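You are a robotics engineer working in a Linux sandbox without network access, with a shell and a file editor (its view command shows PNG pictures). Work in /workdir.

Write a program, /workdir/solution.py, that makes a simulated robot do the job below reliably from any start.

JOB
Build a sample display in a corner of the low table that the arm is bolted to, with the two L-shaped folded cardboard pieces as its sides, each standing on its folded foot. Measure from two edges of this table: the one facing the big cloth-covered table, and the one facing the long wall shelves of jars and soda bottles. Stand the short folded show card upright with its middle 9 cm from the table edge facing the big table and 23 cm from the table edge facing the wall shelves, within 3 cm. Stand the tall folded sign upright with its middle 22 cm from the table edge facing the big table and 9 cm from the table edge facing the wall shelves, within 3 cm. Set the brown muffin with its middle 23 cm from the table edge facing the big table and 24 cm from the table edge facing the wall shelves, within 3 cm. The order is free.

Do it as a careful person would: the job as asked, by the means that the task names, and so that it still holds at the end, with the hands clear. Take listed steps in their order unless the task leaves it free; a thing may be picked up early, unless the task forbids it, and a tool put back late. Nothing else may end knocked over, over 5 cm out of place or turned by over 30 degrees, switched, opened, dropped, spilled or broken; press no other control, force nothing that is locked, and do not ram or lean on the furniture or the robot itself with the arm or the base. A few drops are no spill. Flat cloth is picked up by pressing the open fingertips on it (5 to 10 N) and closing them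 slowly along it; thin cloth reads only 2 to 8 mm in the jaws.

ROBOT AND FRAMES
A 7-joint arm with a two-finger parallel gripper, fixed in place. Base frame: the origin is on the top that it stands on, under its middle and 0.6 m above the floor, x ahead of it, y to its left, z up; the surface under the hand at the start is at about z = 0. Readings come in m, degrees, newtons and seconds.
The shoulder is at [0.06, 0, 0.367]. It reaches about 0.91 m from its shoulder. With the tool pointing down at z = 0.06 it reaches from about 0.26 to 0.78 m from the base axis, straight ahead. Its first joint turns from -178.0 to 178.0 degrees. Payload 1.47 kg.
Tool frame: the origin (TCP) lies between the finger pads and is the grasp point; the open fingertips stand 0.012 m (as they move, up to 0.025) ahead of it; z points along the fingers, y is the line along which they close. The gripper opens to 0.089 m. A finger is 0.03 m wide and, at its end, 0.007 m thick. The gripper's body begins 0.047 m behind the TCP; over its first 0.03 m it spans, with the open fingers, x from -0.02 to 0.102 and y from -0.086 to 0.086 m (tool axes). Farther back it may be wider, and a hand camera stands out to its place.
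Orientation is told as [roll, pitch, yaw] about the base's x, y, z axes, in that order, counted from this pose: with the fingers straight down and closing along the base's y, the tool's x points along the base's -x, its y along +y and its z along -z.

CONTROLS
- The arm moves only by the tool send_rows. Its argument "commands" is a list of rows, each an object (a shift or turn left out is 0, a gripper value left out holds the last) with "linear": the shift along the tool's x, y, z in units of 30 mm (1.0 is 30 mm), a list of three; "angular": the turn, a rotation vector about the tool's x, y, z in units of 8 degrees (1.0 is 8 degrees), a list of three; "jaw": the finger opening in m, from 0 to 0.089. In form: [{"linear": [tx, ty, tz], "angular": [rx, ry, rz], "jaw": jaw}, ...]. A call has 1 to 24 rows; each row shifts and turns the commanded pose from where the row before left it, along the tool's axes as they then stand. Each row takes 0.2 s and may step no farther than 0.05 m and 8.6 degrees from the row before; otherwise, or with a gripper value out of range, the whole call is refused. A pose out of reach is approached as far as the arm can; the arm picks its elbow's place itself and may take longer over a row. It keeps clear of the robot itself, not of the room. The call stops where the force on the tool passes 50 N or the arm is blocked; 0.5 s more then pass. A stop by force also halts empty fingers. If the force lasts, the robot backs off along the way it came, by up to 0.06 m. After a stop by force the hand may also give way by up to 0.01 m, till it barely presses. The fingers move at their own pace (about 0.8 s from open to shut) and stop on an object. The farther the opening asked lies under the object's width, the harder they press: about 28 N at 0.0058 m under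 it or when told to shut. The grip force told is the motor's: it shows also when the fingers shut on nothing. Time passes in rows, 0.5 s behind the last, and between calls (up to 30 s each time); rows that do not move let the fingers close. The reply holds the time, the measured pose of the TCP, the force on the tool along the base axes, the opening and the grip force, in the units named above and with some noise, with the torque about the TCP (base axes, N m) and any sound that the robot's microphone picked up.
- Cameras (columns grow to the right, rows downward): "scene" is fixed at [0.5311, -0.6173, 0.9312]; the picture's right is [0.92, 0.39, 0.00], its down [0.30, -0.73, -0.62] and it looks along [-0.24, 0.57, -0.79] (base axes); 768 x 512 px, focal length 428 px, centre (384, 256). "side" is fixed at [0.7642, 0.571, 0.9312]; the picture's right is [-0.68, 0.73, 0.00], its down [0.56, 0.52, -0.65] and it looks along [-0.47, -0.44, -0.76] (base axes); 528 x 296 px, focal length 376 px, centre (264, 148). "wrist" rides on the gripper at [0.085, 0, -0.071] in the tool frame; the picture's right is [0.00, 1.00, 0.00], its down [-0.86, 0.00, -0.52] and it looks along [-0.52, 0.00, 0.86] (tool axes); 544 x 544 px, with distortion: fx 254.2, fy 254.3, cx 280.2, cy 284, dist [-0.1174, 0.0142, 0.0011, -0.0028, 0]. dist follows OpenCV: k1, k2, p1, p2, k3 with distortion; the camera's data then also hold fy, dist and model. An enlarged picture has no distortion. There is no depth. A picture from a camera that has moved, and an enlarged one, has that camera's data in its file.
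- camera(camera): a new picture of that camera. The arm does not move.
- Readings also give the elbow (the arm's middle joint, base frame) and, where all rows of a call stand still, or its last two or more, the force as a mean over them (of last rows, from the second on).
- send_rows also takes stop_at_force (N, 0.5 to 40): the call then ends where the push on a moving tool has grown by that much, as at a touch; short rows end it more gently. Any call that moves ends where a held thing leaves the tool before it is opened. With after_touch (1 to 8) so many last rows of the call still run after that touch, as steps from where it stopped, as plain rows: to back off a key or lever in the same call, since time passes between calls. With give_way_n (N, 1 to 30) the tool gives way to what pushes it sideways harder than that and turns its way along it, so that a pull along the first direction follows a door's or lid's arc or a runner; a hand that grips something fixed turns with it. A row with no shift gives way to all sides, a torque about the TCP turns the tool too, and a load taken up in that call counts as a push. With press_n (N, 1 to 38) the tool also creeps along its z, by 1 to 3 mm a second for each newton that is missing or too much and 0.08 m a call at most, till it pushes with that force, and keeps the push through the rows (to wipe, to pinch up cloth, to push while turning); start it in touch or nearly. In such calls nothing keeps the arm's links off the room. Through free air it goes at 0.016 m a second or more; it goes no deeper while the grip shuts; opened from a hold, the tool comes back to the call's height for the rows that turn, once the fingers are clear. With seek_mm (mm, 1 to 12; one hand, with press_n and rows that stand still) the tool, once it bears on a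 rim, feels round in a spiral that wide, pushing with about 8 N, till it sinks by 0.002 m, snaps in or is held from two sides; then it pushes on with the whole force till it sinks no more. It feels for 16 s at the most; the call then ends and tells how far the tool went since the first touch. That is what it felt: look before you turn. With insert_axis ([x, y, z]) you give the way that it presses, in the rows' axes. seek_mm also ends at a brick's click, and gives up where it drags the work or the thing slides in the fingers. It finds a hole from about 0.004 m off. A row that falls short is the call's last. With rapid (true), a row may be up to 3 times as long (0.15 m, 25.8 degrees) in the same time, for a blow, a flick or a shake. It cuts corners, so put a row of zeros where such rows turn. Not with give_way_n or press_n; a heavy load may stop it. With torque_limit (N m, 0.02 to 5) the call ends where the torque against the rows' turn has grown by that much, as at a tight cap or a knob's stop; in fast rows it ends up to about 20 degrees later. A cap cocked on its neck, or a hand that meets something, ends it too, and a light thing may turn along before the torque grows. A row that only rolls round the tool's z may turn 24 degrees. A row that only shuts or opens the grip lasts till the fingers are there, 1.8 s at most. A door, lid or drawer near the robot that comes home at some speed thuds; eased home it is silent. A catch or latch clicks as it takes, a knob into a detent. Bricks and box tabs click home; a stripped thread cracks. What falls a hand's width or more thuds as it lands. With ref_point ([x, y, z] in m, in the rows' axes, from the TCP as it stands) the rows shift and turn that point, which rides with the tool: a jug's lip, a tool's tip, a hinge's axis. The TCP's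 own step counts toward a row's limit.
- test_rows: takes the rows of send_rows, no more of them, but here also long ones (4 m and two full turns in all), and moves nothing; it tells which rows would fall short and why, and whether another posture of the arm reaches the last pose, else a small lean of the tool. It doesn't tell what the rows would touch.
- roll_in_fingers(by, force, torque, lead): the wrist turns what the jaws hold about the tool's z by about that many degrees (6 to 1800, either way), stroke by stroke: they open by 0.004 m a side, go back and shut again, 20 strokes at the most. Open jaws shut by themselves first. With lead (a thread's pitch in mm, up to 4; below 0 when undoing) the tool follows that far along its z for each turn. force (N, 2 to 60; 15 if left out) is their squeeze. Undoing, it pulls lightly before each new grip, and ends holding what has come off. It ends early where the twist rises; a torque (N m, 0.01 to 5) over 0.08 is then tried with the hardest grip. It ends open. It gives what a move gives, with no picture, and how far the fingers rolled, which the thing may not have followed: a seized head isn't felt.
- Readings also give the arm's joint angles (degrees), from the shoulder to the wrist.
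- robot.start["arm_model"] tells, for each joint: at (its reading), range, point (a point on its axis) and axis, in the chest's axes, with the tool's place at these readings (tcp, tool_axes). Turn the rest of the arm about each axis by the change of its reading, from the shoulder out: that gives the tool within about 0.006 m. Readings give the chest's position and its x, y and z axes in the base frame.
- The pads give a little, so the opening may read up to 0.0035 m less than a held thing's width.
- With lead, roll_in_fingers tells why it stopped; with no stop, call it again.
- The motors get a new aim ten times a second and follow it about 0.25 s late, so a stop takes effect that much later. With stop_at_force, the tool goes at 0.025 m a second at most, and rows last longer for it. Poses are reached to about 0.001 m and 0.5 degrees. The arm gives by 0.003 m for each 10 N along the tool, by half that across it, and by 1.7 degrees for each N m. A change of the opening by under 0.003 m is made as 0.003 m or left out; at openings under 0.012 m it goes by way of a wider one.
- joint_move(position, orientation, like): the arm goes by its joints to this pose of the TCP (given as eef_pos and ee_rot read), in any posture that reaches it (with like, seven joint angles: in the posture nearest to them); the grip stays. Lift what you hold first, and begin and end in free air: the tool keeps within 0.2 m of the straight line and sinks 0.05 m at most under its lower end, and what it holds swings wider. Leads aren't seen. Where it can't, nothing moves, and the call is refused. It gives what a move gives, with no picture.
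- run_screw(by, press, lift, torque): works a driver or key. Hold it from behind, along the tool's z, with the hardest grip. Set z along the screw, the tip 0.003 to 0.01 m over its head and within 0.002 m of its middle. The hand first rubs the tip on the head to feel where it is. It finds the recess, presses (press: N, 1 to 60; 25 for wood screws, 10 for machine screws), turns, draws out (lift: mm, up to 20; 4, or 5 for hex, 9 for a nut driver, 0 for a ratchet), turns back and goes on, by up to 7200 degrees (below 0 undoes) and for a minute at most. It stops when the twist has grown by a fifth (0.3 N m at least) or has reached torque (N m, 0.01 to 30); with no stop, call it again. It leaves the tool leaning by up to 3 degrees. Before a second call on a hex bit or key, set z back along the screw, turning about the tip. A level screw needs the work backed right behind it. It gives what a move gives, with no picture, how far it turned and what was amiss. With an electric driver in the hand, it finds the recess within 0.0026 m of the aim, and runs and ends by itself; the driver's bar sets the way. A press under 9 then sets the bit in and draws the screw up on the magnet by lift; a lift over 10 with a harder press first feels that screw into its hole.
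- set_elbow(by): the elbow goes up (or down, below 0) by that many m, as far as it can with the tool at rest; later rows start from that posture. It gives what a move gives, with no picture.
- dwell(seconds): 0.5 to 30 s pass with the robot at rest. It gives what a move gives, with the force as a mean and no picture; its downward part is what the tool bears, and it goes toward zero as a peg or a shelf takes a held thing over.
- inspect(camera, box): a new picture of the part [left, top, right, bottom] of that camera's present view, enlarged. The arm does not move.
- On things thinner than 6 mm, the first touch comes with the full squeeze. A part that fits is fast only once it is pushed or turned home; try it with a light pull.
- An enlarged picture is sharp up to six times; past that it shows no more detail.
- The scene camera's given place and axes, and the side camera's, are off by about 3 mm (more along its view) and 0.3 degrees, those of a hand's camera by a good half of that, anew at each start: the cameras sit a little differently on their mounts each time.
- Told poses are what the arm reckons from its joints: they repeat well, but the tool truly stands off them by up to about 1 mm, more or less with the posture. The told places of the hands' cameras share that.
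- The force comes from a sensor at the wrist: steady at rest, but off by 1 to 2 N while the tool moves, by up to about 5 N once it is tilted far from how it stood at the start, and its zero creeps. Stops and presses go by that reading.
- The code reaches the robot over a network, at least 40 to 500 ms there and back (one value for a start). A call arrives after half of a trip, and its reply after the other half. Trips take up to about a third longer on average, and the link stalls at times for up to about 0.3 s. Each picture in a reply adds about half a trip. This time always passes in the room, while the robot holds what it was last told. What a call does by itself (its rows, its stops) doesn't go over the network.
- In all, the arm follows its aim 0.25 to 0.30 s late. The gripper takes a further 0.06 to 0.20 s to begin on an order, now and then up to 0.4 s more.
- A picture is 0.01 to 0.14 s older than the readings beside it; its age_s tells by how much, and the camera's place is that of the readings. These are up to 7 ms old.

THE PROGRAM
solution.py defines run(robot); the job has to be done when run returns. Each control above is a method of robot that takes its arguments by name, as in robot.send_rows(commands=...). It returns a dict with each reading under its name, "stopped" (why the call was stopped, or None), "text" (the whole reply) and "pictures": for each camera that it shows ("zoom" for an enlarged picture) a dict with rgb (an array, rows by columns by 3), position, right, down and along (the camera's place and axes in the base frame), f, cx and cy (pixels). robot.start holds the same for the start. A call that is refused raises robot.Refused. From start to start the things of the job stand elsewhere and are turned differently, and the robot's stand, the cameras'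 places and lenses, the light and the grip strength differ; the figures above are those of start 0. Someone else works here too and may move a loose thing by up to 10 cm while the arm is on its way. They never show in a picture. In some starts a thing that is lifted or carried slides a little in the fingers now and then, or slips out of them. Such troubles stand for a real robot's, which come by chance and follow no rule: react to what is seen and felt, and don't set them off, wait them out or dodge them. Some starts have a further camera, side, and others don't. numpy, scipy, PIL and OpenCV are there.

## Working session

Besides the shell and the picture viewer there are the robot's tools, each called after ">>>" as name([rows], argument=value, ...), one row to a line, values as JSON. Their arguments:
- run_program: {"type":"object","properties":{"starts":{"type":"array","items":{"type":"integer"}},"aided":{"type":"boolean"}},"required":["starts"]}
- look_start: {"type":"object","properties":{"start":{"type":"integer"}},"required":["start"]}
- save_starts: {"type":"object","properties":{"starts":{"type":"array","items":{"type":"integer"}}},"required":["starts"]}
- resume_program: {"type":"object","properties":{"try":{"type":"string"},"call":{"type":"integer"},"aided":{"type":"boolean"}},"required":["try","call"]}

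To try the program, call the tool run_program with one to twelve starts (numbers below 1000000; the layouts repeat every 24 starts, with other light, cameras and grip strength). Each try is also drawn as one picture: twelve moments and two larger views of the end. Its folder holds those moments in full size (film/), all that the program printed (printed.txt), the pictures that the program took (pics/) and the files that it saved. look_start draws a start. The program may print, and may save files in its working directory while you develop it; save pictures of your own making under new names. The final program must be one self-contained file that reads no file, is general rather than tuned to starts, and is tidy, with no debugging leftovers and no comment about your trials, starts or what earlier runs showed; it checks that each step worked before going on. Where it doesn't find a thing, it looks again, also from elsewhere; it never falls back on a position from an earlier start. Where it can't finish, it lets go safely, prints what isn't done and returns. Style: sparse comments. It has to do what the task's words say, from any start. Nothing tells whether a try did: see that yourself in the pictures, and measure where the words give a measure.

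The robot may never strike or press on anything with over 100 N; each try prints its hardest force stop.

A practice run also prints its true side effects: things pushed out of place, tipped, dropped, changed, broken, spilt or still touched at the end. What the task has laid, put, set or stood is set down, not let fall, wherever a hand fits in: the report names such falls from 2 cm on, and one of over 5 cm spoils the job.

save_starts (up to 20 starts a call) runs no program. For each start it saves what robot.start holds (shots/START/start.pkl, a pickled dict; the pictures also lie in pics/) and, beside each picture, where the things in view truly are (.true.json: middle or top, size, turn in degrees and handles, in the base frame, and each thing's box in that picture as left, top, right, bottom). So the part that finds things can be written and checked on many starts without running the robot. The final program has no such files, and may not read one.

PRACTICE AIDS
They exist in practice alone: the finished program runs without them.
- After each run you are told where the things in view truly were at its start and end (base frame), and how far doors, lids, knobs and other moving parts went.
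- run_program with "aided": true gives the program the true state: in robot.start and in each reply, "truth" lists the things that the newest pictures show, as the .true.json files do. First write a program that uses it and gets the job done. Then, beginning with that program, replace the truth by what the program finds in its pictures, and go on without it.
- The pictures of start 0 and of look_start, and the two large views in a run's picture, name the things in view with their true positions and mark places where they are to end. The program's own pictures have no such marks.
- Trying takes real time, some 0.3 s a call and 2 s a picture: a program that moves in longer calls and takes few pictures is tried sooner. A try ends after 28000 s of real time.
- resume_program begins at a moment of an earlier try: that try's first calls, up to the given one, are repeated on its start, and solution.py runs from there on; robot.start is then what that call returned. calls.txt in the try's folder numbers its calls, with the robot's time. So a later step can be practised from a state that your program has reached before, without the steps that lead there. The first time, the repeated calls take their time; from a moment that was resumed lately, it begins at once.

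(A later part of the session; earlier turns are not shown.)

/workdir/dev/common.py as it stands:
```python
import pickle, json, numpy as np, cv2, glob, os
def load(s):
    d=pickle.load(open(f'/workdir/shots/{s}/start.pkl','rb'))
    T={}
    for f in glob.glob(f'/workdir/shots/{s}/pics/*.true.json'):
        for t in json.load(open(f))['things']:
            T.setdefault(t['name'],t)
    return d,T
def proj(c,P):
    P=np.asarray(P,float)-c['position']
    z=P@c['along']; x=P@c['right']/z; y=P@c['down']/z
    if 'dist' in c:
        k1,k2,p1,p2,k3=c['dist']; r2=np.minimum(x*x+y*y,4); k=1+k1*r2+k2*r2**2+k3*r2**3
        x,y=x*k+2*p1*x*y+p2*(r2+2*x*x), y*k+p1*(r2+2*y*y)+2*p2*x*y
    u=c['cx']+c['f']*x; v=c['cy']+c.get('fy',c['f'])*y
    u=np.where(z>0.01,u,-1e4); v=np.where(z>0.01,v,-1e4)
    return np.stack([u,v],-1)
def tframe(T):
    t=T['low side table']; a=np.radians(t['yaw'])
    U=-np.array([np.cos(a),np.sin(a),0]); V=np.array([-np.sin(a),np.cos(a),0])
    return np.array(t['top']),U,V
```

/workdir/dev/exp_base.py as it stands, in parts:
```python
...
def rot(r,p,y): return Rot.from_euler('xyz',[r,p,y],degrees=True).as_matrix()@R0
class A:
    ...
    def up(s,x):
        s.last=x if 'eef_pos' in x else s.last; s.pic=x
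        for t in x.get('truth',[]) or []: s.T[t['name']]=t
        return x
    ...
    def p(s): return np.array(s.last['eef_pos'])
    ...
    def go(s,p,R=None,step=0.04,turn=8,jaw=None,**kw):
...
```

>>> run_program(starts=[0], aided=true)

```text
start 0: the program ran to its end; ended at 49 s after 43 calls; force stops 0; side effects: none; picture: runs/004_start0/film.png
truly, at the start (base frame, m): bread show card middle [0.272, -0.261, 0.099], turned 78.0 degrees; low side table top [0.304, -0.007, 0.0], turned -135.0 degrees; class sign middle [0.299, 0.437, 0.153], turned -135.0 degrees; muffin middle [0.502, -0.231, 0.025], turned 177.0 degrees; recipe sheet middle [0.724, 0.465, 0.37], its own corners [[0.741, 0.64, 0.355], [0.553, 0.435, 0.343], [0.708, 0.29, 0.382], [0.897, 0.495, 0.392]], 100% lying open; blue lunch box lid middle [0.731, 0.468, 0.355], turned -133.0 degrees; lunch box middle [0.733, 0.462, 0.317], turned -133.0 degrees; pink lunch box lid middle [0.735, 0.465, 0.29], turned -136.0 degrees; lunch box middle [0.735, 0.462, 0.269], turned -136.0 degrees; purple lunch box lid middle [0.737, 0.465, 0.241], turned -134.0 degrees; lunch box middle [0.736, 0.462, 0.221], turned -134.0 degrees; green lunch box lid middle [0.738, 0.465, 0.193], turned -137.0 degrees; dip tub lid middle [0.792, 0.466, 0.335], turned -132.0 degrees; dip tub lid middle [0.792, 0.466, 0.326], turned -132.0 degrees; lunch box middle [0.738, 0.462, 0.173], turned -137.0 degrees; dip tub middle [0.792, 0.466, 0.312], turned -132.0 degrees
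truly, at the end (base frame, m): bread show card middle [0.271, -0.261, 0.099], turned 78.0 degrees; low side table top [0.304, -0.007, 0.0], turned -135.0 degrees; class sign middle [0.299, 0.437, 0.153], turned -135.0 degrees; muffin middle [0.489, 0.007, 0.024]; apple middle [0.253, -0.426, 0.033], turned -135.0 degrees
199] [-0.1, 0.2, -101.6] F [0.2, 0.1, 0.2] M [-0.01, 0.03, 0.0] w 0.0887 g 0.1 q [36.0, -53.7, -52.9, 120.1, -40.2, 97.2, -86.4] None []
at card t 36.6 [0.3054, -0.2689, 0.1753] [-0.2, 0.1, -101.7] F [0.0, -0.2, 0.1] M [0.03, 0.0, 0.01] w 0.0887 g 0.0 q [39.3, -57.9, -85.2, 143.8, -66.1, 67.4, -78.7] None []
j t 38.3 [0.3057, -0.2686, 0.175] [-0.1, 0.1, -101.6] F [-0.1, 0.1, 0.2] M [-0.01, 0.01, 0.01] w 0.0195 g 0.1 q [39.3, -57.9, -85.2, 143.9, -66.2, 67.3, -78.7] None []
shut t 39.6 [0.3056, -0.2686, 0.175] [-0.2, 0.1, -101.6] F [-0.1, 0.0, 0.1] M [0.0, 0.02, 0.02] w 0.0027 g 25.6 q [39.3, -57.9, -85.3, 143.9, -66.3, 67.3, -78.7] None []
{'name': 'bread show card', 'centre': [0.289, -0.265, 0.104], 'size': [0.1, 0.071, 0.198], 'yaw': 78.0, 'tilt': 10, 'foot_top_z': [0.0, 0.208]}
lift t 41.1 [0.3052, -0.2679, 0.1901] [-0.2, 0.1, -101.6] F [0.0, -0.1, -0.8] M [0.02, 0.0, 0.01] w 0.0027 g 24.7 q [38.0, -57.8, -82.3, 143.6, -63.9, 68.9, -79.5] None []
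{'name': 'bread show card', 'centre': [0.289, -0.264, 0.119], 'size': [0.1, 0.071, 0.198], 'yaw': 78.0, 'tilt': 10, 'foot_top_z': [0.015, 0.222]}
dwell t 43.2 [0.3054, -0.268, 0.1901] [-0.1, 0.1, -101.6] F [0.1, -0.2, -0.8] M [0.03, 0.0, 0.01] w 0.0027 g 25.5 q [38.1, -57.8, -82.3, 143.6, -63.9, 68.9, -79.5] None []
set t 45.4 [0.306, -0.2689, 0.1751] [-0.1, 0.1, -101.6] F [-0.1, -0.1, 0.6] M [0.02, -0.01, 0.0] w 0.0027 g 25.6 q [39.4, -57.5, -85.4, 143.9, -66.0, 66.9, -78.8] stopped in row 8: the force on the tool changed by as much as was asked; the commanded pose now lies on the row's line, as far along as the tool got []
time: 45.4
eef_pos: [0.306, -0.2689, 0.1751]
ee_rot: [-0.1, 0.1, -101.6]
contact_force: [-0.1, -0.1, 0.6]
moment: [0.02, -0.01, 0.0]
gripper_width: 0.0027
grip_force: 25.6
joint angles: [39.4, -57.5, -85.4, 143.9, -66.0, 66.9, -78.8]
elbow: [-0.0959, -0.1962, 0.528]
joints allow a turn about the tool's z of: [290.0, -100.0]
chest position: [0.0, 0.0, 0.3671]
chest axes: [[1.0, 0.0, 0.0], [0.0, 1.0, 0.0], [0.0, 0.0, 1.0]]
stopped in row 8: the force on the tool changed by as much as was asked; the commanded pose now lies on the row's line, as far along as the tool got
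open t 46.9 [0.3053, -0.2694, 0.175] [-0.1, 0.1, -101.9] F [0.1, -0.1, 0.1] M [0.03, 0.03, 0.0] w 0.06 g 0.1 q [39.1, -57.4, -85.3, 143.9, -66.0, 66.8, -78.7] None []
{'name': 'bread show card', 'centre': [0.271, -0.261, 0.099], 'size': [0.1, 0.071, 0.198], 'yaw': 78.0, 'tilt': 0, 'foot_top_z': [0.0, 0.198]}
111.30500817298889
```

```bash
cd /workdir/runs/004_start0; grep -v "^\(time\|eef\|ee_\|contact\|moment\|gripper\|grip_\|joint\|elbow\|chest\)" printed.txt | cut -c1-230 | head -24; ls pics/*.png; cat > /workdir/dev/mont.py <<'E'
import sys,cv2,numpy as np
out,cols,h=sys.argv[1],int(sys.argv[2]),int(sys.argv[3])
ims=[]
for f in sys.argv[4:]:
    im=cv2.imread(f); s=h/max(im.shape[:2]); im=cv2.resize(im,None,fx=s,fy=s,interpolation=cv2.INTER_AREA)
    cv2.putText(im,f.split('/')[-1][:-4],(4,16),0,0.5,(0,0,255),1); ims.append(im)
H=max(i.shape[0] for i in ims); W=max(i.shape[1] for i in ims)
ims=[cv2.copyMakeBorder(i,0,H-i.shape[0],0,W-i.shape[1],0) for i in ims]
while len(ims)%cols: ims.append(ims[0]*0)
cv2.imwrite(out,np.vstack([np.hstack(ims[i:i+cols]) for i in range(0,len(ims),cols)]))
E
python3 /workdir/dev/mont.py /workdir/dev/m.png 4 400 $(ls pics/*wrist.png pics/*zoom*.png| sort | tail -12)
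```

```text
up t 1.4 [0.4432, 0.1916, 0.4999] [0.0, 0.0, 0.1] F [-0.3, -0.1, 0.2] M [0.03, -0.04, -0.01] w 0.0887 g 0.0 q [59.8, -9.3, -29.5, 97.1, -4.5, 91.0, -149.6] None []
yaw t 4.5 [0.4005, -0.0004, 0.5001] [-0.3, 0.1, -90.1] F [-0.2, 0.1, 0.3] M [-0.02, -0.02, 0.0] w 0.0887 g 0.1 q [36.8, -28.2, -25.9, 111.7, -11.8, 94.3, -77.1] None []
over t 7.0 [0.5022, -0.2324, 0.4008] [0.2, 0.0, -120.1] F [-0.2, -0.3, -0.1] M [0.03, -0.04, -0.01] w 0.0887 g 0.1 q [23.4, 6.2, -53.9, 100.3, 5.2, 75.9, -91.5] None []
over t 9.5 [0.5024, -0.2302, 0.1196] [0.4, 0.0, -120.1] F [0.0, 0.1, 0.0] M [-0.01, 0.0, 0.01] w 0.0887 g 0.1 q [12.2, 32.2, -40.3, 120.7, 33.7, 38.2, -110.8] None []
down t 11.4 [0.5026, -0.2303, 0.0299] [0.4, 0.0, -120.0] F [-0.1, 0.1, 0.5] M [-0.01, -0.02, 0.01] w 0.0887 g 0.1 q [4.2, 44.2, -29.6, 117.2, 44.1, 29.5, -117.9] None []
jaw 0.072 t 13.1 [0.5021, -0.2306, 0.03] [0.4, 0.0, -120.1] F [0.1, -0.1, 0.3] M [0.03, 0.03, 0.0] w 0.072 g 0.0 q [4.2, 44.2, -29.6, 117.3, 44.2, 29.5, -118.0] None []
jaw 0.068 t 14.5 [0.5021, -0.2306, 0.0299] [0.4, 0.0, -120.1] F [0.1, -0.2, 0.3] M [0.04, 0.02, 0.0] w 0.068 g 0.0 q [4.2, 44.2, -29.6, 117.3, 44.2, 29.5, -118.0] None []
jaw 0.065 t 16.0 [0.5021, -0.2306, 0.0299] [0.4, 0.0, -120.1] F [0.2, 0.0, 0.2] M [0.0, 0.03, -0.01] w 0.0648 g 0.0 q [4.2, 44.2, -29.6, 117.3, 44.2, 29.5, -118.0] None []
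jaw 0.062 t 17.4 [0.5021, -0.2306, 0.0299] [0.4, 0.0, -120.1] F [0.3, -0.1, 0.3] M [0.02, 0.05, 0.0] w 0.062 g 0.3 q [4.2, 44.2, -29.6, 117.3, 44.2, 29.5, -118.0] None []
jaw 0.059 t 18.6 [0.5021, -0.2306, 0.03] [0.4, 0.0, -120.1] F [0.1, 0.0, 0.5] M [0.0, 0.02, 0.0] w 0.0573 g 0.4 q [4.2, 44.2, -29.6, 117.3, 44.2, 29.5, -118.0] None []
jaw 0.056 t 19.6 [0.5022, -0.2306, 0.03] [0.4, 0.0, -120.1] F [0.2, 0.0, 0.4] M [0.0, 0.03, 0.01] w 0.0553 g 0.8 q [4.2, 44.2, -29.6, 117.3, 44.2, 29.5, -118.0] None []
mean force: [0.17, -0.06, 0.51]
lift t 21.6 [0.502, -0.2304, 0.0506] [0.4, 0.0, -120.1] F [-0.1, 0.1, -0.6] M [0.0, 0.0, 0.01] w 0.0553 g 0.4 q [5.8, 41.2, -31.8, 118.6, 41.7, 31.2, -116.3] None []
{'name': 'muffin', 'centre': [0.502, -0.231, 0.042], 'corners': [[0.517, -0.259, 0.047], [0.525, -0.204, 0.045], [0.486, -0.203, 0.047], [0.482, -0.258, 0.045]], 'top_z': 0.065}
carry t 24.9 [0.4868, 0.0059, 0.0495] [0.4, -0.1, -120.1] F [0.0, -0.1, -0.5] M [0.02, 0.0, 0.0] w 0.0553 g 0.8 q [36.3, 32.6, -30.0, 133.9, 43.3, 22.6, -90.6] None []
{'name': 'muffin', 'centre': [0.487, 0.005, 0.041], 'corners': [[0.502, -0.023, 0.046], [0.51, 0.032, 0.044], [0.471, 0.033, 0.046], [0.467, -0.022, 0.044]], 'top_z': 0.064}
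set t 26.2 [0.4892, 0.0075, 0.0306] [0.4, 0.0, -120.1] F [-0.1, 0.0, 0.2] M [0.0, 0.0, 0.01] w 0.0553 g 0.6 q [33.4, 35.8, -26.3, 132.2, 46.1, 20.7, -92.5] None []
open t 27.7 [0.489, 0.0074, 0.0306] [0.4, 0.0, -120.1] F [-0.1, 0.1, 0.0] M [-0.01, -0.02, 0.0] w 0.0887 g 0.0 q [33.4, 35.8, -26.3, 132.2, 46.1, 20.6, -92.5] None []
up t 30.4 [0.4879, 0.0057, 0.4191] [0.4, 0.0, -120.1] F [0.2, 0.1, 0.3] M [0.0, 0.04, 0.0] w 0.0887 g 0.1 q [57.4, -16.9, -49.1, 112.6, -13.2, 78.5, -47.9] None []
over card t 33.0 [0.3058, -0.2682, 0.4199] [-0.1, 0.2, -101.6] F [0.2, 0.1, 0.2] M [-0.01, 0.03, 0.0] w 0.0887 g 0.1 q [36.0, -53.7, -52.9, 120.1, -40.2, 97.2, -86.4] None []
at card t 36.6 [0.3054, -0.2689, 0.1753] [-0.2, 0.1, -101.7] F [0.0, -0.2, 0.1] M [0.03, 0.0, 0.01] w 0.0887 g 0.0 q [39.3, -57.9, -85.2, 143.8, -66.1, 67.4, -78.7] None []
j t 38.3 [0.3057, -0.2686, 0.175] [-0.1, 0.1, -101.6] F [-0.1, 0.1, 0.2] M [-0.01, 0.01, 0.01] w 0.0195 g 0.1 q [39.3, -57.9, -85.2, 143.9, -66.2, 67.3, -78.7] None []
shut t 39.6 [0.3056, -0.2686, 0.175] [-0.2, 0.1, -101.6] F [-0.1, 0.0, 0.1] M [0.0, 0.02, 0.02] w 0.0027 g 25.6 q [39.3, -57.9, -85.3, 143.9, -66.3, 67.3, -78.7] None []
{'name': 'bread show card', 'centre': [0.289, -0.265, 0.104], 'size': [0.1, 0.071, 0.198], 'yaw': 78.0, 'tilt': 10, 'foot_top_z': [0.0, 0.208]}
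pics/000_scene.png
pics/000_side.png
pics/000_wrist.png
pics/003_wrist.png
pics/004_scene.png
pics/007_wrist.png
pics/010_wrist.png
pics/018_wrist.png
pics/019_zoom.png
pics/020_zoom.png
pics/022_scene.png
pics/024_scene.png
pics/030_wrist.png
pics/032_wrist.png
pics/035_wrist.png
pics/038_wrist.png
pics/039_scene.png
pics/041_wrist.png
pics/042_zoom.png
pics/048_scene.png
```

View /workdir/dev/m.png

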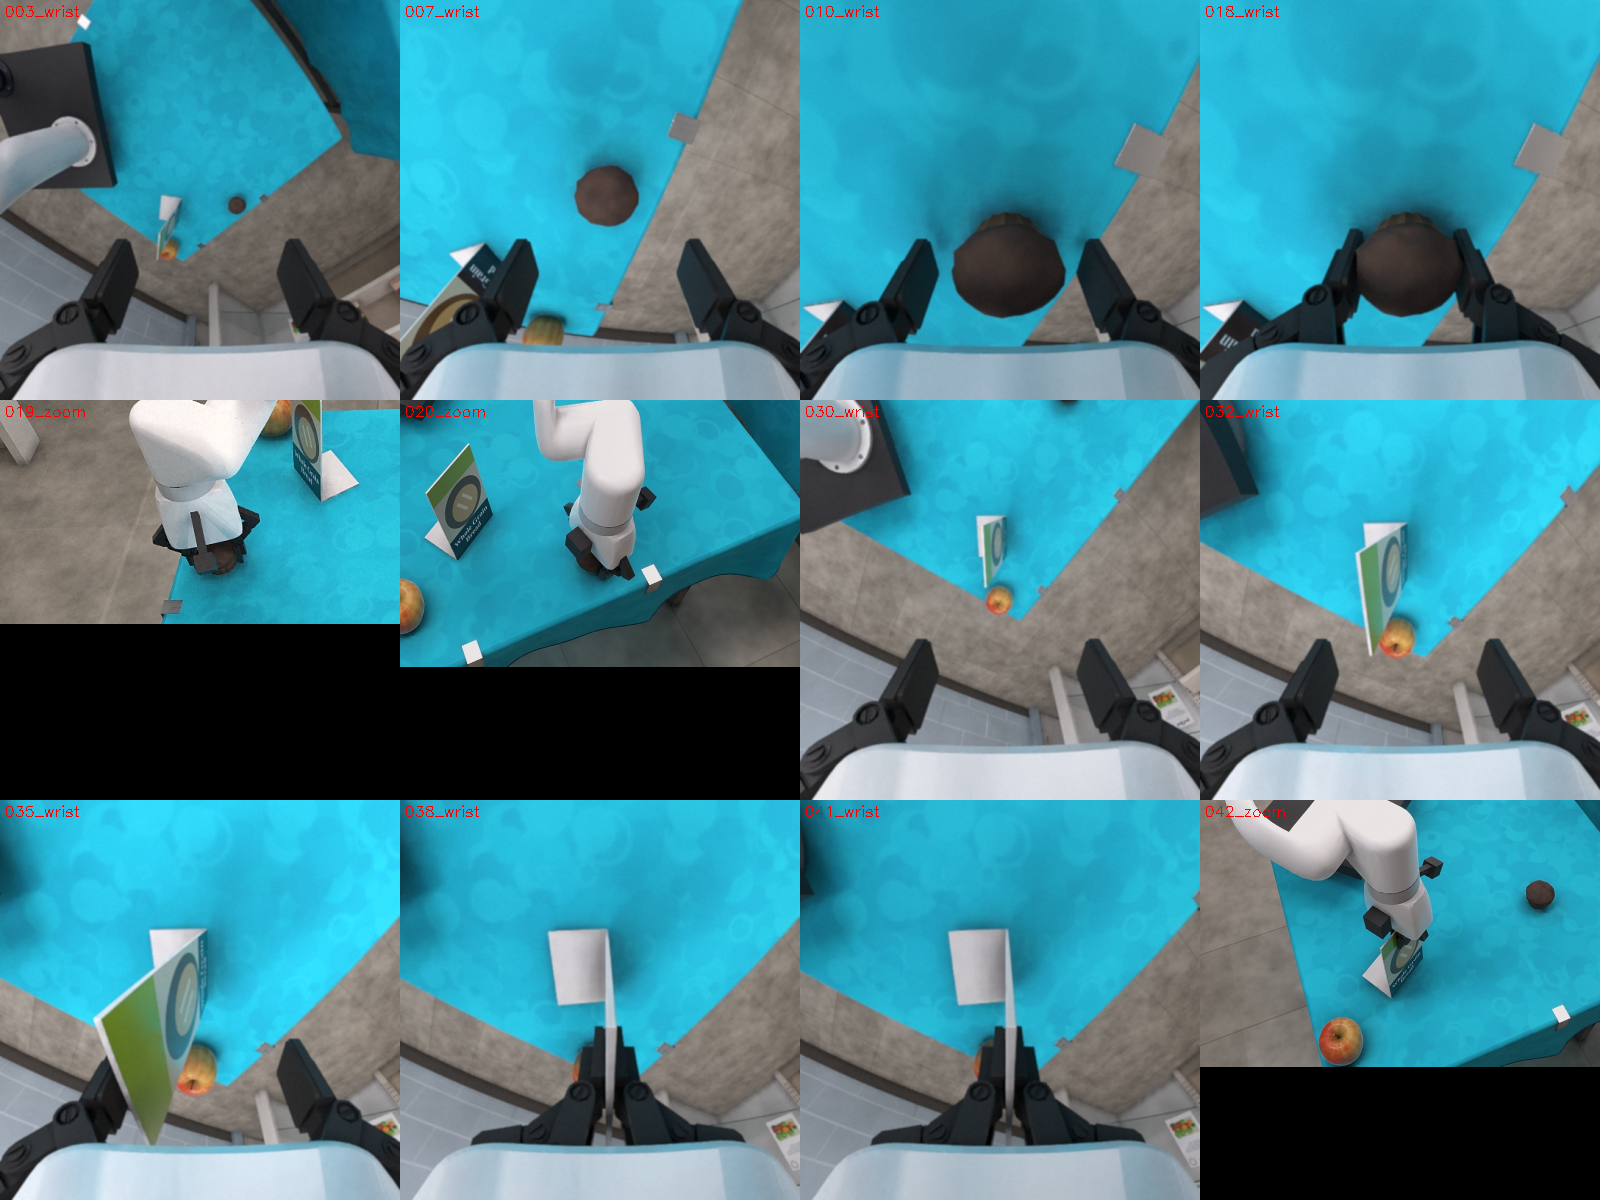

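```bash
cd /workdir/dev; cat > p0.py <<'E'
import numpy as np, cv2
from scipy import ndimage
def unit(a):
    return np.array([np.cos(a), np.sin(a)])
class View:
    def __init__(self, pic):
        rgb = np.ascontiguousarray(pic['rgb'][..., :3])
        self.pos = np.array(pic['position'], float)
        self.axes = np.array([pic['right'], pic['down'], pic['along']], float)
        self.f, self.c = float(pic['f']), np.array([pic['cx'], pic['cy']], float) - 0.5
        self.seen = np.ones(rgb.shape[:2], bool)
        if pic.get('dist') is not None:
            K = np.array([[self.f, 0, self.c[0]], [0, pic.get('fy', self.f), self.c[1]], [0, 0, 1]])
            h, w = rgb.shape[:2]
            size = (int(w * 1.3), int(h * 1.3))
            self.c = self.c * 1.3
            new = np.array([[self.f, 0, self.c[0]], [0, self.f, self.c[1]], [0, 0, 1]])
            mx, my = cv2.initUndistortRectifyMap(K, np.array(pic['dist'], float), None, new, size, cv2.CV_32F)
            rgb = cv2.remap(rgb, mx, my, cv2.INTER_LINEAR, borderMode=cv2.BORDER_REPLICATE)
            self.seen = (mx > 1) & (mx < w - 2) & (my > 1) & (my < h - 2)
        self.rgb = rgb
        r, g, b = cv2.split(cv2.GaussianBlur(rgb.astype(np.float32), (0, 0), 0.7))
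        self.teal = np.clip(np.minimum(g, b) - r, 0, None)
        self.sat = self.teal / (np.minimum(g, b) + 8)
    def pixel(self, p):
        q = (np.asarray(p, float) - self.pos) @ self.axes.T
        return np.where(q[..., 2:] > 0.01, self.c + self.f * q[..., :2] / np.maximum(q[..., 2:], 0.01), -1e4)
    def sample(self, image, p, outside=np.nan):
        uv = self.pixel(p)
        image = np.where(self.seen, image, outside).astype(np.float32)
        return ndimage.map_coordinates(image, [uv[..., 1], uv[..., 0]], order=1, cval=outside)
def flat(xy, z=0.0):
    xy = np.asarray(xy, float)
    return np.concatenate([xy, np.full(xy.shape[:-1] + (1,), z)], -1)
def find_table(views):
    cell, n = 0.01, 73
    g = np.arange(-100, 101) * cell
    grid = flat(np.stack(np.meshgrid(g, g), -1))
    maps = np.array([v.sample(v.teal / np.percentile(v.teal, 95), grid) for v in views])
    seen = np.maximum(np.isfinite(maps).sum(0), 1)
    gy, gx = (np.clip(np.nan_to_num(np.gradient(maps, axis=k)), -0.2, 0.2).sum(0) / np.sqrt(seen) for k in (1, 2))
    cloth = np.nansum(np.minimum(maps, 0.7), 0) / seen
    best = (-np.inf,)
    for deg in np.arange(0, 90, 1.5):
        a = np.radians(deg)
        M = cv2.getRotationMatrix2D((100, 100), deg, 1)
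        turn = lambda im: cv2.warpAffine(im.astype(np.float32), M, (201, 201))
        gu, gv = turn(gx * np.cos(a) + gy * np.sin(a)), turn(gy * np.cos(a) - gx * np.sin(a))
        su, sv = np.sqrt(np.clip(cv2.blur(gu, (1, n)), 0, None)), np.sqrt(np.clip(cv2.blur(gv, (n, 1)), 0, None))
        eu, ev = np.sqrt(np.clip(-cv2.blur(gu, (1, n)), 0, None)), np.sqrt(np.clip(-cv2.blur(gv, (n, 1)), 0, None))
        wide = lambda im, k: cv2.dilate(im, np.ones(k, np.uint8))
        h = n // 2
        score = (np.roll(wide(su, (1, 3)), h, 1) + np.roll(wide(eu, (1, 3)), -h, 1) + np.roll(wide(sv, (3, 1)), h, 0)
                 + np.roll(wide(ev, (3, 1)), -h, 0) + cv2.blur(turn(cloth), (n, n)))[100 - h:100 + h, 100 - h:100 + h]
        j, i = np.unravel_index(score.argmax(), score.shape)
        if score[j, i] > best[0]:
            best = (score[j, i], a, (i - h) * cell * unit(a) + (j - h) * cell * unit(a + np.pi / 2))
    _, a, centre = best
    beyond = []
    for k in range(4):
        u, w = unit(a + k * np.pi / 2), unit(a + (k + 1) * np.pi / 2)
        pts = flat(centre + np.linspace(0.55, 0.75, 8)[:, None, None] * u + np.linspace(-0.35, 0.35, 20)[:, None] * w, 0.0)
        s = np.array([v.sample((v.sat > 0.5) * 1.0, pts) for v in views])
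        beyond.append(np.nansum(s) / (np.isfinite(s).sum() + 30))
    return centre, a + np.argmax(beyond) * np.pi / 2, best[0], np.round(sorted(beyond)[::-1], 2)
E
python3 -c "
from common import *; from p0 import *; import time
for s in range(40):
    d,T=load(s); C,U,V=tframe(T); out=[]
    for names in (['scene','wrist','side'],['scene','wrist']):
        c,a,sc,b=find_table([View(d['pictures'][n]) for n in names])
        out.append(f'{np.linalg.norm(c-C[:2]):.3f} {np.degrees((a-np.arctan2(U[1],U[0])+np.pi)%(2*np.pi)-np.pi):6.1f} {sc:.2f} {b[:2]}')
    print(s,' | '.join(out))
"
```

```text
0 0.010    0.0 2.35 [0.84 0.01] | 0.010    0.0 2.29 [0.84 0.01]
1 0.010    0.0 2.39 [0.73 0.  ] | 0.010    0.0 2.24 [0.73 0.  ]
2 0.000    0.0 2.10 [0.66 0.01] | 0.022  -90.0 1.96 [0. 0.]
3 0.000    0.0 2.24 [0.12 0.  ] | 0.010    0.0 2.07 [0.07 0.  ]
4 0.000    0.0 2.27 [0.59 0.02] | 0.014    0.0 2.05 [0.23 0.  ]
5 0.010    0.0 2.16 [0.7 0. ] | 0.000    0.0 2.10 [0.7 0. ]
6 0.000    0.0 2.39 [0.53 0.  ] | 0.000    0.0 2.08 [0.33 0.  ]
7 0.000    0.0 2.15 [0.79 0.04] | 0.007   -1.5 1.77 [0.62 0.  ]
8 0.000    0.0 2.40 [0.87 0.01] | 0.000    0.0 2.18 [0.76 0.  ]
9 0.000    0.0 2.27 [0.65 0.02] | 0.010    0.0 2.07 [0.73 0.03]
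10 0.010    0.0 2.11 [0.44 0.  ] | 0.010    0.0 2.06 [0.14 0.  ]
11 0.010    0.0 2.44 [0.23 0.  ] | 0.022    0.0 2.21 [0.24 0.  ]
12 0.010    0.0 2.53 [0.69 0.  ] | 0.000    0.0 2.24 [0.56 0.  ]
13 0.010    0.0 2.37 [0.44 0.  ] | 0.010    0.0 2.08 [0.44 0.  ]
14 0.000    0.0 2.31 [0.6  0.02] | 0.010    0.0 2.14 [0.5 0. ]
15 0.010    0.0 2.32 [0.8  0.02] | 0.010    0.0 2.17 [0.78 0.01]
16 0.000    0.0 2.45 [0.67 0.  ] | 0.000    0.0 2.27 [0.62 0.  ]
17 0.000    0.0 2.24 [0.78 0.02] | 0.005   -1.5 1.95 [0.8  0.01]
18 0.000    0.0 2.38 [0.66 0.02] | 0.000    0.0 2.18 [0.67 0.02]
19 0.010    0.0 2.29 [0.15 0.  ] | 0.010    0.0 2.16 [0.19 0.  ]
20 0.010    0.0 2.27 [0.4 0. ] | 0.020    0.0 2.12 [0.51 0.  ]
21 0.000    0.0 2.33 [0.88 0.03] | 0.000    0.0 2.12 [0.87 0.03]
22 0.001    0.0 2.35 [0.65 0.  ] | 0.010    0.0 2.10 [0.66 0.  ]
23 0.000    0.0 2.23 [0.47 0.02] | 0.014    0.0 2.04 [0.65 0.02]
24 0.000    0.0 2.18 [0.69 0.  ] | 0.020    0.0 2.17 [0.71 0.  ]
25 0.000    0.0 2.26 [0.73 0.  ] | 0.000    0.0 2.07 [0.74 0.  ]
26 0.000    0.0 2.25 [0.3 0. ] | 0.000    0.0 2.11 [0.34 0.  ]
27 0.010    0.0 2.15 [0.87 0.03] | 0.010    0.0 2.03 [0.86 0.03]
28 0.000    0.0 2.22 [0.91 0.04] | 0.000    0.0 2.05 [0.87 0.01]
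29 0.010    0.0 2.17 [0.75 0.  ] | 0.010    0.0 2.20 [0.79 0.  ]
30 0.010    0.0 2.38 [0.87 0.01] | 0.010    0.0 2.21 [0.75 0.  ]
31 0.010    0.0 2.30 [0.44 0.  ] | 0.010    0.0 2.14 [0.47 0.  ]
32 0.000    0.0 2.47 [0.55 0.  ] | 0.000    0.0 2.18 [0.55 0.  ]
33 0.000    0.0 2.41 [0.59 0.  ] | 0.010    0.0 2.10 [0.74 0.01]
34 0.010    0.0 2.26 [0.93 0.01] | 0.010    0.0 2.02 [0.89 0.  ]
35 0.000    0.0 2.40 [0.73 0.  ] | 0.000    0.0 2.17 [0.53 0.  ]
36 0.010    0.0 2.19 [0.83 0.02] | 0.010    0.0 1.90 [0.69 0.  ]
37 0.000    0.0 2.28 [0.58 0.  ] | 0.010    0.0 2.21 [0.68 0.  ]
38 0.000    0.0 2.40 [0.78 0.01] | 0.000    0.0 2.14 [0.67 0.  ]
39 0.000    0.0 2.36 [0.67 0.  ] | 0.010    0.0 2.14 [0.7 0. ]
```

```bash
cd /workdir; cat dev/exp_base.py dev/p0.py > solution.py; cat >> solution.py <<'E'
def run(robot):
    a=A(robot); T=a.T; log=[(robot.start,p) for p in robot.start['pictures'].items()]
    def cam(n):
        a.cam(n); log.append((a.last,(n,a.pic['pictures'][n])))
    c,_,_,_=find_table([View(p) for p in robot.start['pictures'].values()])
    S=np.array([0.06,0]); az0=np.degrees(np.arctan2(*(c-S)[::-1]))
    a.go([*a.p[:2],0.5])
    for i,d in enumerate([-32,0,32]):
        az=az0+d; p=[*(S+0.42*unit(np.radians(az))),0.5]
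        if i==0: a.up(robot.joint_move(position=p,orientation=[0,0,(az+360)%360-180],like=[az,-15,0,100,0,90,0]))
        else: a.go(p,rot(0,0,az+180))
        q=a.last['joint angles']
        cam('wrist')
        if i==0: cam('scene')
    cam('scene')
    if 'side' in robot.start['pictures']: cam('side')
    pickle.dump(([({k:v for k,v in r.items() if k!='pictures'},p) for r,p in log],T),open('survey.pkl','wb'))
    print(round(az0),q,a.last['time'])
E
```

```text
(no output)
```

>>> run_program(starts=[0,1,7,8,9,10,14,17,19,21,22,23], aided=true)

```text
start 0: the program ran to its end; ended at 11 s after 10 calls; force stops 0; side effects: none; picture: runs/005_start0/film.png
truly, at the start (base frame, m): bread show card middle [0.272, -0.261, 0.099], turned 78.0 degrees; low side table top [0.304, -0.007, 0.0], turned -135.0 degrees; class sign middle [0.299, 0.437, 0.153], turned -135.0 degrees; muffin middle [0.502, -0.231, 0.025], turned 177.0 degrees; recipe sheet middle [0.724, 0.465, 0.37], its own corners [[0.741, 0.64, 0.355], [0.553, 0.435, 0.343], [0.708, 0.29, 0.382], [0.897, 0.495, 0.392]], 100% lying open; blue lunch box lid middle [0.731, 0.468, 0.355], turned -133.0 degrees; lunch box middle [0.733, 0.462, 0.317], turned -133.0 degrees; pink lunch box lid middle [0.735, 0.465, 0.29], turned -136.0 degrees; lunch box middle [0.735, 0.462, 0.269], turned -136.0 degrees; purple lunch box lid middle [0.737, 0.465, 0.241], turned -134.0 degrees; lunch box middle [0.736, 0.462, 0.221], turned -134.0 degrees; green lunch box lid middle [0.738, 0.465, 0.193], turned -137.0 degrees; dip tub lid middle [0.792, 0.466, 0.335], turned -132.0 degrees; dip tub lid middle [0.792, 0.466, 0.326], turned -132.0 degrees; lunch box middle [0.738, 0.462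, 0.173], turned -137.0 degrees; dip tub middle [0.792, 0.466, 0.312], turned -132.0 degrees
truly, at the end (base frame, m): bread show card middle [0.272, -0.261, 0.099], turned 78.0 degrees; low side table top [0.304, -0.007, 0.0], turned -135.0 degrees; class sign middle [0.299, 0.437, 0.153], turned -135.0 degrees; muffin middle [0.502, -0.231, 0.025], turned 177.0 degrees; recipe sheet middle [0.724, 0.465, 0.37], its own corners [[0.741, 0.64, 0.355], [0.553, 0.435, 0.343], [0.708, 0.29, 0.382], [0.897, 0.495, 0.392]], 100% lying open; blue lunch box lid middle [0.731, 0.468, 0.355], turned -133.0 degrees; lunch box middle [0.733, 0.462, 0.317], turned -133.0 degrees
-3 [-8.0, -11.7, 31.9, 98.9, 6.1, 90.9, -5.5] 10.6

start 1: the program ran to its end; ended at 9 s after 10 calls; force stops 0; side effects: none; picture: runs/005_start1/film.png
truly, at the start (base frame, m): bread show card middle [0.419, -0.324, 0.099], turned -1.0 degrees; low side table top [0.304, -0.007, 0.0], turned -135.0 degrees; class sign middle [0.268, 0.292, 0.153], turned -135.0 degrees; muffin middle [0.211, 0.076, 0.025], turned 21.0 degrees
truly, at the end (base frame, m): bread show card middle [0.419, -0.324, 0.099], turned -1.0 degrees; low side table top [0.304, -0.007, 0.0], turned -135.0 degrees; class sign middle [0.268, 0.292, 0.153], turned -135.0 degrees; muffin middle [0.211, 0.076, 0.025], turned 21.0 degrees; recipe sheet middle [0.724, 0.465, 0.37], its own corners [[0.741, 0.64, 0.355], [0.552, 0.435, 0.343], [0.708, 0.29, 0.382], [0.896, 0.495, 0.392]], 100% lying open; blue lunch box lid middle [0.731, 0.468, 0.355], turned -133.0 degrees; lunch box middle [0.733, 0.462, 0.317], turned -133.0 degrees
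-3 [-9.0, -12.3, 32.2, 99.1, 6.8, 90.9, -6.0] 9.2

start 7: the program ran to its end; ended at 10 s after 10 calls; force stops 0; side effects: none; picture: runs/005_start7/film.png
truly, at the start (base frame, m): bread show card middle [0.253, -0.317, 0.099], turned 109.0 degrees; low side table top [0.16, -0.22, 0.0], turned 180.0 degrees; class sign middle [0.317, 0.053, 0.153], turned 178.0 degrees; muffin middle [0.227, -0.097, 0.025], turned -53.0 degrees; lunch box middle [0.795, -0.192, 0.317], turned -178.0 degrees; recipe sheet middle [0.791, -0.183, 0.37], its own corners [[0.927, -0.072, 0.355], [0.648, -0.083, 0.343], [0.655, -0.296, 0.382], [0.934, -0.284, 0.392]], 100% lying open; blue lunch box lid middle [0.798, -0.186, 0.355], turned -178.0 degrees; pink lunch box lid middle [0.799, -0.191, 0.29], turned 179.0 degrees; lunch box middle [0.796, -0.193, 0.269], turned 179.0 degrees; purple lunch box lid middle [0.8, -0.192, 0.241], turned -179.0 degrees; lunch box middle [0.797, -0.194, 0.221], turned -179.0 degrees; green lunch box lid middle [0.801, -0.193, 0.193], turned 178.0 degrees; lunch box middle [0.798, -0.195, 0.173], turned 178.0 degrees
truly, at the end (base frame, m): bread show card middle [0.253, -0.317, 0.099], turned 109.0 degrees; low side table top [0.16, -0.22, 0.0], turned 180.0 degrees; class sign middle [0.317, 0.053, 0.153], turned 178.0 degrees; muffin middle [0.227, -0.097, 0.025], turned -53.0 degrees; recipe sheet middle [0.791, -0.183, 0.37], its own corners [[0.927, -0.072, 0.355], [0.648, -0.083, 0.343], [0.655, -0.296, 0.382], [0.934, -0.284, 0.392]], 100% lying open; blue lunch box lid middle [0.798, -0.186, 0.355], turned -178.0 degrees; lunch box middle [0.795, -0.192, 0.317], turned -178.0 degrees; pink lunch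 box lid middle [0.799, -0.191, 0.29], turned 179.0 degrees
-66 [-64.5, -11.1, 27.0, 99.1, 4.7, 90.9, -4.5] 10.1

start 8: the program ran to its end; ended at 13 s after 10 calls; force stops 0; side effects: none; picture: runs/005_start8/film.png
truly, at the start (base frame, m): bread show card middle [0.564, -0.168, 0.1], turned 121.0 degrees; low side table top [0.304, -0.007, 0.0], turned -135.0 degrees; class sign middle [0.296, 0.359, 0.153], turned -135.0 degrees; muffin middle [0.407, 0.128, 0.025], turned 107.0 degrees; recipe sheet middle [0.724, 0.465, 0.37], its own corners [[0.741, 0.64, 0.355], [0.552, 0.435, 0.343], [0.708, 0.29, 0.382], [0.896, 0.495, 0.392]], 100% lying open; lunch box middle [0.733, 0.462, 0.317], turned -133.0 degrees; blue lunch box lid middle [0.731, 0.468, 0.355], turned -133.0 degrees; pink lunch box lid middle [0.735, 0.465, 0.29], turned -136.0 degrees; lunch box middle [0.735, 0.462, 0.269], turned -136.0 degrees; purple lunch box lid middle [0.736, 0.465, 0.241], turned -134.0 degrees; lunch box middle [0.736, 0.462, 0.221], turned -134.0 degrees; green lunch box lid middle [0.738, 0.465, 0.193], turned -137.0 degrees; lunch box middle [0.737, 0.462, 0.173], turned -137.0 degrees; napkin dispenser middle [0.527, 0.669, 0.244], turned -140.0 degrees
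truly, at the end (base frame, m): bread show card middle [0.564, -0.168, 0.1], turned 121.0 degrees; low side table top [0.304, -0.007, 0.0], turned -135.0 degrees; class sign middle [0.296, 0.359, 0.153], turned -135.0 degrees; muffin middle [0.407, 0.128, 0.025], turned 107.0 degrees; recipe sheet middle [0.724, 0.465, 0.37], its own corners [[0.741, 0.64, 0.355], [0.552, 0.435, 0.343], [0.708, 0.29, 0.382], [0.896, 0.495, 0.392]], 100% lying open; blue lunch box lid middle [0.731, 0.468, 0.355], turned -133.0 degrees; lunch box middle [0.733, 0.462, 0.317], turned -133.0 degrees
-2 [-8.1, -11.9, 33.2, 98.8, 6.6, 90.9, -5.7] 12.1

start 9: the program ran to its end; ended at 10 s after 10 calls; force stops 0; side effects: none; picture: runs/005_start9/film.png
truly, at the start (base frame, m): bread show card middle [0.289, 0.183, 0.099], turned -43.0 degrees; low side table top [0.17, 0.16, 0.0], turned -90.0 degrees; class sign middle [0.021, 0.315, 0.153], turned -90.0 degrees; muffin middle [0.266, 0.033, 0.025], turned 20.0 degrees
truly, at the end (base frame, m): bread show card middle [0.289, 0.183, 0.099], turned -43.0 degrees; low side table top [0.17, 0.16, 0.0], turned -90.0 degrees; class sign middle [0.021, 0.315, 0.153], turned -90.0 degrees; muffin middle [0.266, 0.033, 0.025], turned 20.0 degrees; recipe sheet middle [0.133, 0.791, 0.37], its own corners [[0.022, 0.927, 0.355], [0.033, 0.648, 0.343], [0.245, 0.655, 0.382], [0.234, 0.934, 0.392]], 100% lying open; spare pink lid middle [0.135, 0.798, 0.365], turned -88.0 degrees; blue lunch box lid middle [0.136, 0.798, 0.355], turned -88.0 degrees; lunch box middle [0.142, 0.795, 0.317], turned -88.0 degrees; pink lunch box lid middle [0.141, 0.799, 0.29], turned -91.0 degrees; lunch box middle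 [0.143, 0.796, 0.269], turned -91.0 degrees
55 [56.2, -11.1, 27.1, 98.8, 4.9, 91.2, -4.9] 9.5

start 10: the program ran to its end; ended at 12 s after 10 calls; force stops 0; side effects: none; picture: runs/005_start10/film.png
truly, at the start (base frame, m): bread show card middle [0.5, 0.058, 0.099], turned -48.0 degrees; low side table top [0.22, 0.21, 0.0], turned -90.0 degrees; class sign middle [0.183, 0.162, 0.153], turned -90.0 degrees; muffin middle [0.293, 0.225, 0.025], turned -152.0 degrees
truly, at the end (base frame, m): bread show card middle [0.5, 0.058, 0.099], turned -48.0 degrees; low side table top [0.22, 0.21, 0.0], turned -90.0 degrees; class sign middle [0.183, 0.162, 0.153], turned -90.0 degrees; muffin middle [0.293, 0.225, 0.025], turned -152.0 degrees
54 [51.9, -11.9, 29.6, 99.1, 5.9, 90.9, -5.4] 11.0

start 14: the program ran to its end; ended at 10 s after 10 calls; force stops 0; side effects: none; picture: runs/005_start14/film.png
truly, at the start (base frame, m): bread show card middle [0.28, -0.111, 0.099], turned -33.0 degrees; low side table top [0.304, -0.007, 0.0], turned -135.0 degrees; class sign middle [0.464, 0.178, 0.153], turned -135.0 degrees; muffin middle [0.158, 0.232, 0.025], turned 58.0 degrees; apple middle [0.224, -0.295, 0.033], turned -135.0 degrees
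truly, at the end (base frame, m): bread show card middle [0.28, -0.111, 0.099], turned -33.0 degrees; low side table top [0.304, -0.007, 0.0], turned -135.0 degrees; class sign middle [0.464, 0.178, 0.153], turned -135.0 degrees; muffin middle [0.158, 0.232, 0.025], turned 58.0 degrees; recipe sheet middle [0.724, 0.465, 0.37], its own corners [[0.741, 0.64, 0.355], [0.552, 0.435, 0.343], [0.708, 0.29, 0.382], [0.896, 0.495, 0.392]], 100% lying open; blue lunch box lid middle [0.731, 0.468, 0.355], turned -133.0 degrees; lunch box middle [0.733, 0.462, 0.317], turned -133.0 degrees
-2 [-8.4, -12.2, 33.2, 98.9, 6.7, 91.1, -6.2] 9.5

start 17: the program ran to its end; ended at 13 s after 10 calls; force stops 0; side effects: none; picture: runs/005_start17/film.png
truly, at the start (base frame, m): bread show card middle [0.109, -0.21, 0.099], turned -104.0 degrees; low side table top [0.26, -0.22, 0.0], turned 180.0 degrees; class sign middle [0.431, -0.147, 0.153], turned 180.0 degrees; muffin middle [0.176, -0.059, 0.025], turned 106.0 degrees; napkin dispenser middle [0.896, 0.1, 0.244], turned 175.0 degrees
truly, at the end (base frame, m): bread show card middle [0.109, -0.21, 0.099], turned -104.0 degrees; low side table top [0.26, -0.22, 0.0], turned 180.0 degrees; class sign middle [0.431, -0.147, 0.153], turned 180.0 degrees; muffin middle [0.176, -0.059, 0.025], turned 106.0 degrees
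-48 [-53.1, -11.8, 32.2, 98.8, 6.2, 91.2, -5.7] 11.4

start 19: the program ran to its end; ended at 10 s after 10 calls; force stops 0; side effects: none; picture: runs/005_start19/film.png
truly, at the start (base frame, m): bread show card middle [0.374, -0.08, 0.099], turned -140.0 degrees; low side table top [0.22, 0.21, 0.0], turned -90.0 degrees; class sign middle [0.155, 0.378, 0.153], turned -90.0 degrees; muffin middle [0.286, 0.089, 0.025], turned -130.0 degrees
truly, at the end (base frame, m): bread show card middle [0.374, -0.08, 0.099], turned -140.0 degrees; low side table top [0.22, 0.21, 0.0], turned -90.0 degrees; class sign middle [0.155, 0.378, 0.153], turned -90.0 degrees; muffin middle [0.286, 0.089, 0.025], turned -130.0 degrees
54 [55.4, -10.8, 26.3, 98.6, 4.9, 91.3, -4.6] 9.7

start 21: the program ran to its end; ended at 12 s after 10 calls; force stops 0; side effects: none; picture: runs/005_start21/film.png
truly, at the start (base frame, m): bread show card middle [0.452, -0.03, 0.099], turned 72.0 degrees; low side table top [0.22, 0.01, 0.0], turned -90.0 degrees; class sign middle [0.224, 0.189, 0.153], turned -90.0 degrees; muffin middle [0.129, -0.172, 0.025], turned -14.0 degrees
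truly, at the end (base frame, m): bread show card middle [0.452, -0.03, 0.099], turned 72.0 degrees; low side table top [0.22, 0.01, 0.0], turned -90.0 degrees; class sign middle [0.224, 0.189, 0.153], turned -90.0 degrees; muffin middle [0.129, -0.172, 0.025], turned -14.0 degrees
4 [4.9, -11.2, 26.6, 98.8, 5.1, 91.1, -4.5] 11.0

start 22: the program ran to its end; ended at 10 s after 10 calls; force stops 0; side effects: none; picture: runs/005_start22/film.png
truly, at the start (base frame, m): bread show card middle [0.286, -0.406, 0.099], turned -97.0 degrees; low side table top [0.269, -0.042, 0.0], turned -135.0 degrees; class sign middle [0.289, 0.374, 0.153], turned -135.0 degrees; muffin middle [0.428, 0.127, 0.025], turned -121.0 degrees
truly, at the end (base frame, m): bread show card middle [0.286, -0.406, 0.099], turned -97.0 degrees; low side table top [0.269, -0.042, 0.0], turned -135.0 degrees; class sign middle [0.289, 0.374, 0.153], turned -135.0 degrees; muffin middle [0.428, 0.127, 0.025], turned -121.0 degrees; recipe sheet middle [0.689, 0.43, 0.37], its own corners [[0.706, 0.605, 0.355], [0.517, 0.4, 0.343], [0.672, 0.255, 0.382], [0.861, 0.46, 0.392]], 100% lying open; lunch box middle [0.698, 0.426, 0.317], turned -133.0 degrees; pink lunch box lid middle [0.7, 0.43, 0.29], turned -136.0 degrees; lunch box middle [0.699, 0.427, 0.269], turned -136.0 degrees
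-11 [-9.2, -10.9, 25.9, 99.0, 4.5, 90.8, -3.9] 9.1

start 23: the program ran to its end; ended at 10 s after 10 calls; force stops 0; side effects: none; picture: runs/005_start23/film.png
truly, at the start (base frame, m): bread show card middle [0.432, 0.033, 0.099], turned 180.0 degrees; low side table top [0.22, 0.21, 0.0], turned -90.0 degrees; class sign middle [-0.003, 0.322, 0.153], turned -90.0 degrees; muffin middle [0.337, 0.233, 0.025], turned 45.0 degrees; apple middle [0.48, -0.112, 0.033], turned -90.0 degrees
truly, at the end (base frame, m): bread show card middle [0.432, 0.033, 0.099], turned 180.0 degrees; low side table top [0.22, 0.21, 0.0], turned -90.0 degrees; class sign middle [-0.003, 0.322, 0.153], turned -90.0 degrees; muffin middle [0.337, 0.233, 0.025], turned 45.0 degrees
53 [53.1, -11.5, 27.1, 99.1, 5.4, 90.8, -4.8] 9.2
```

```bash
cd /workdir/runs; python3 ../dev/mont.py ../dev/m.png 6 300 $(for s in 0 10 17 23; do ls 005_start$s/pics/*wrist.png | tail -3; done) $(for s in 8 21; do ls 005_start$s/pics/*wrist.png | tail -3; done)
```

```text
(no output)
```

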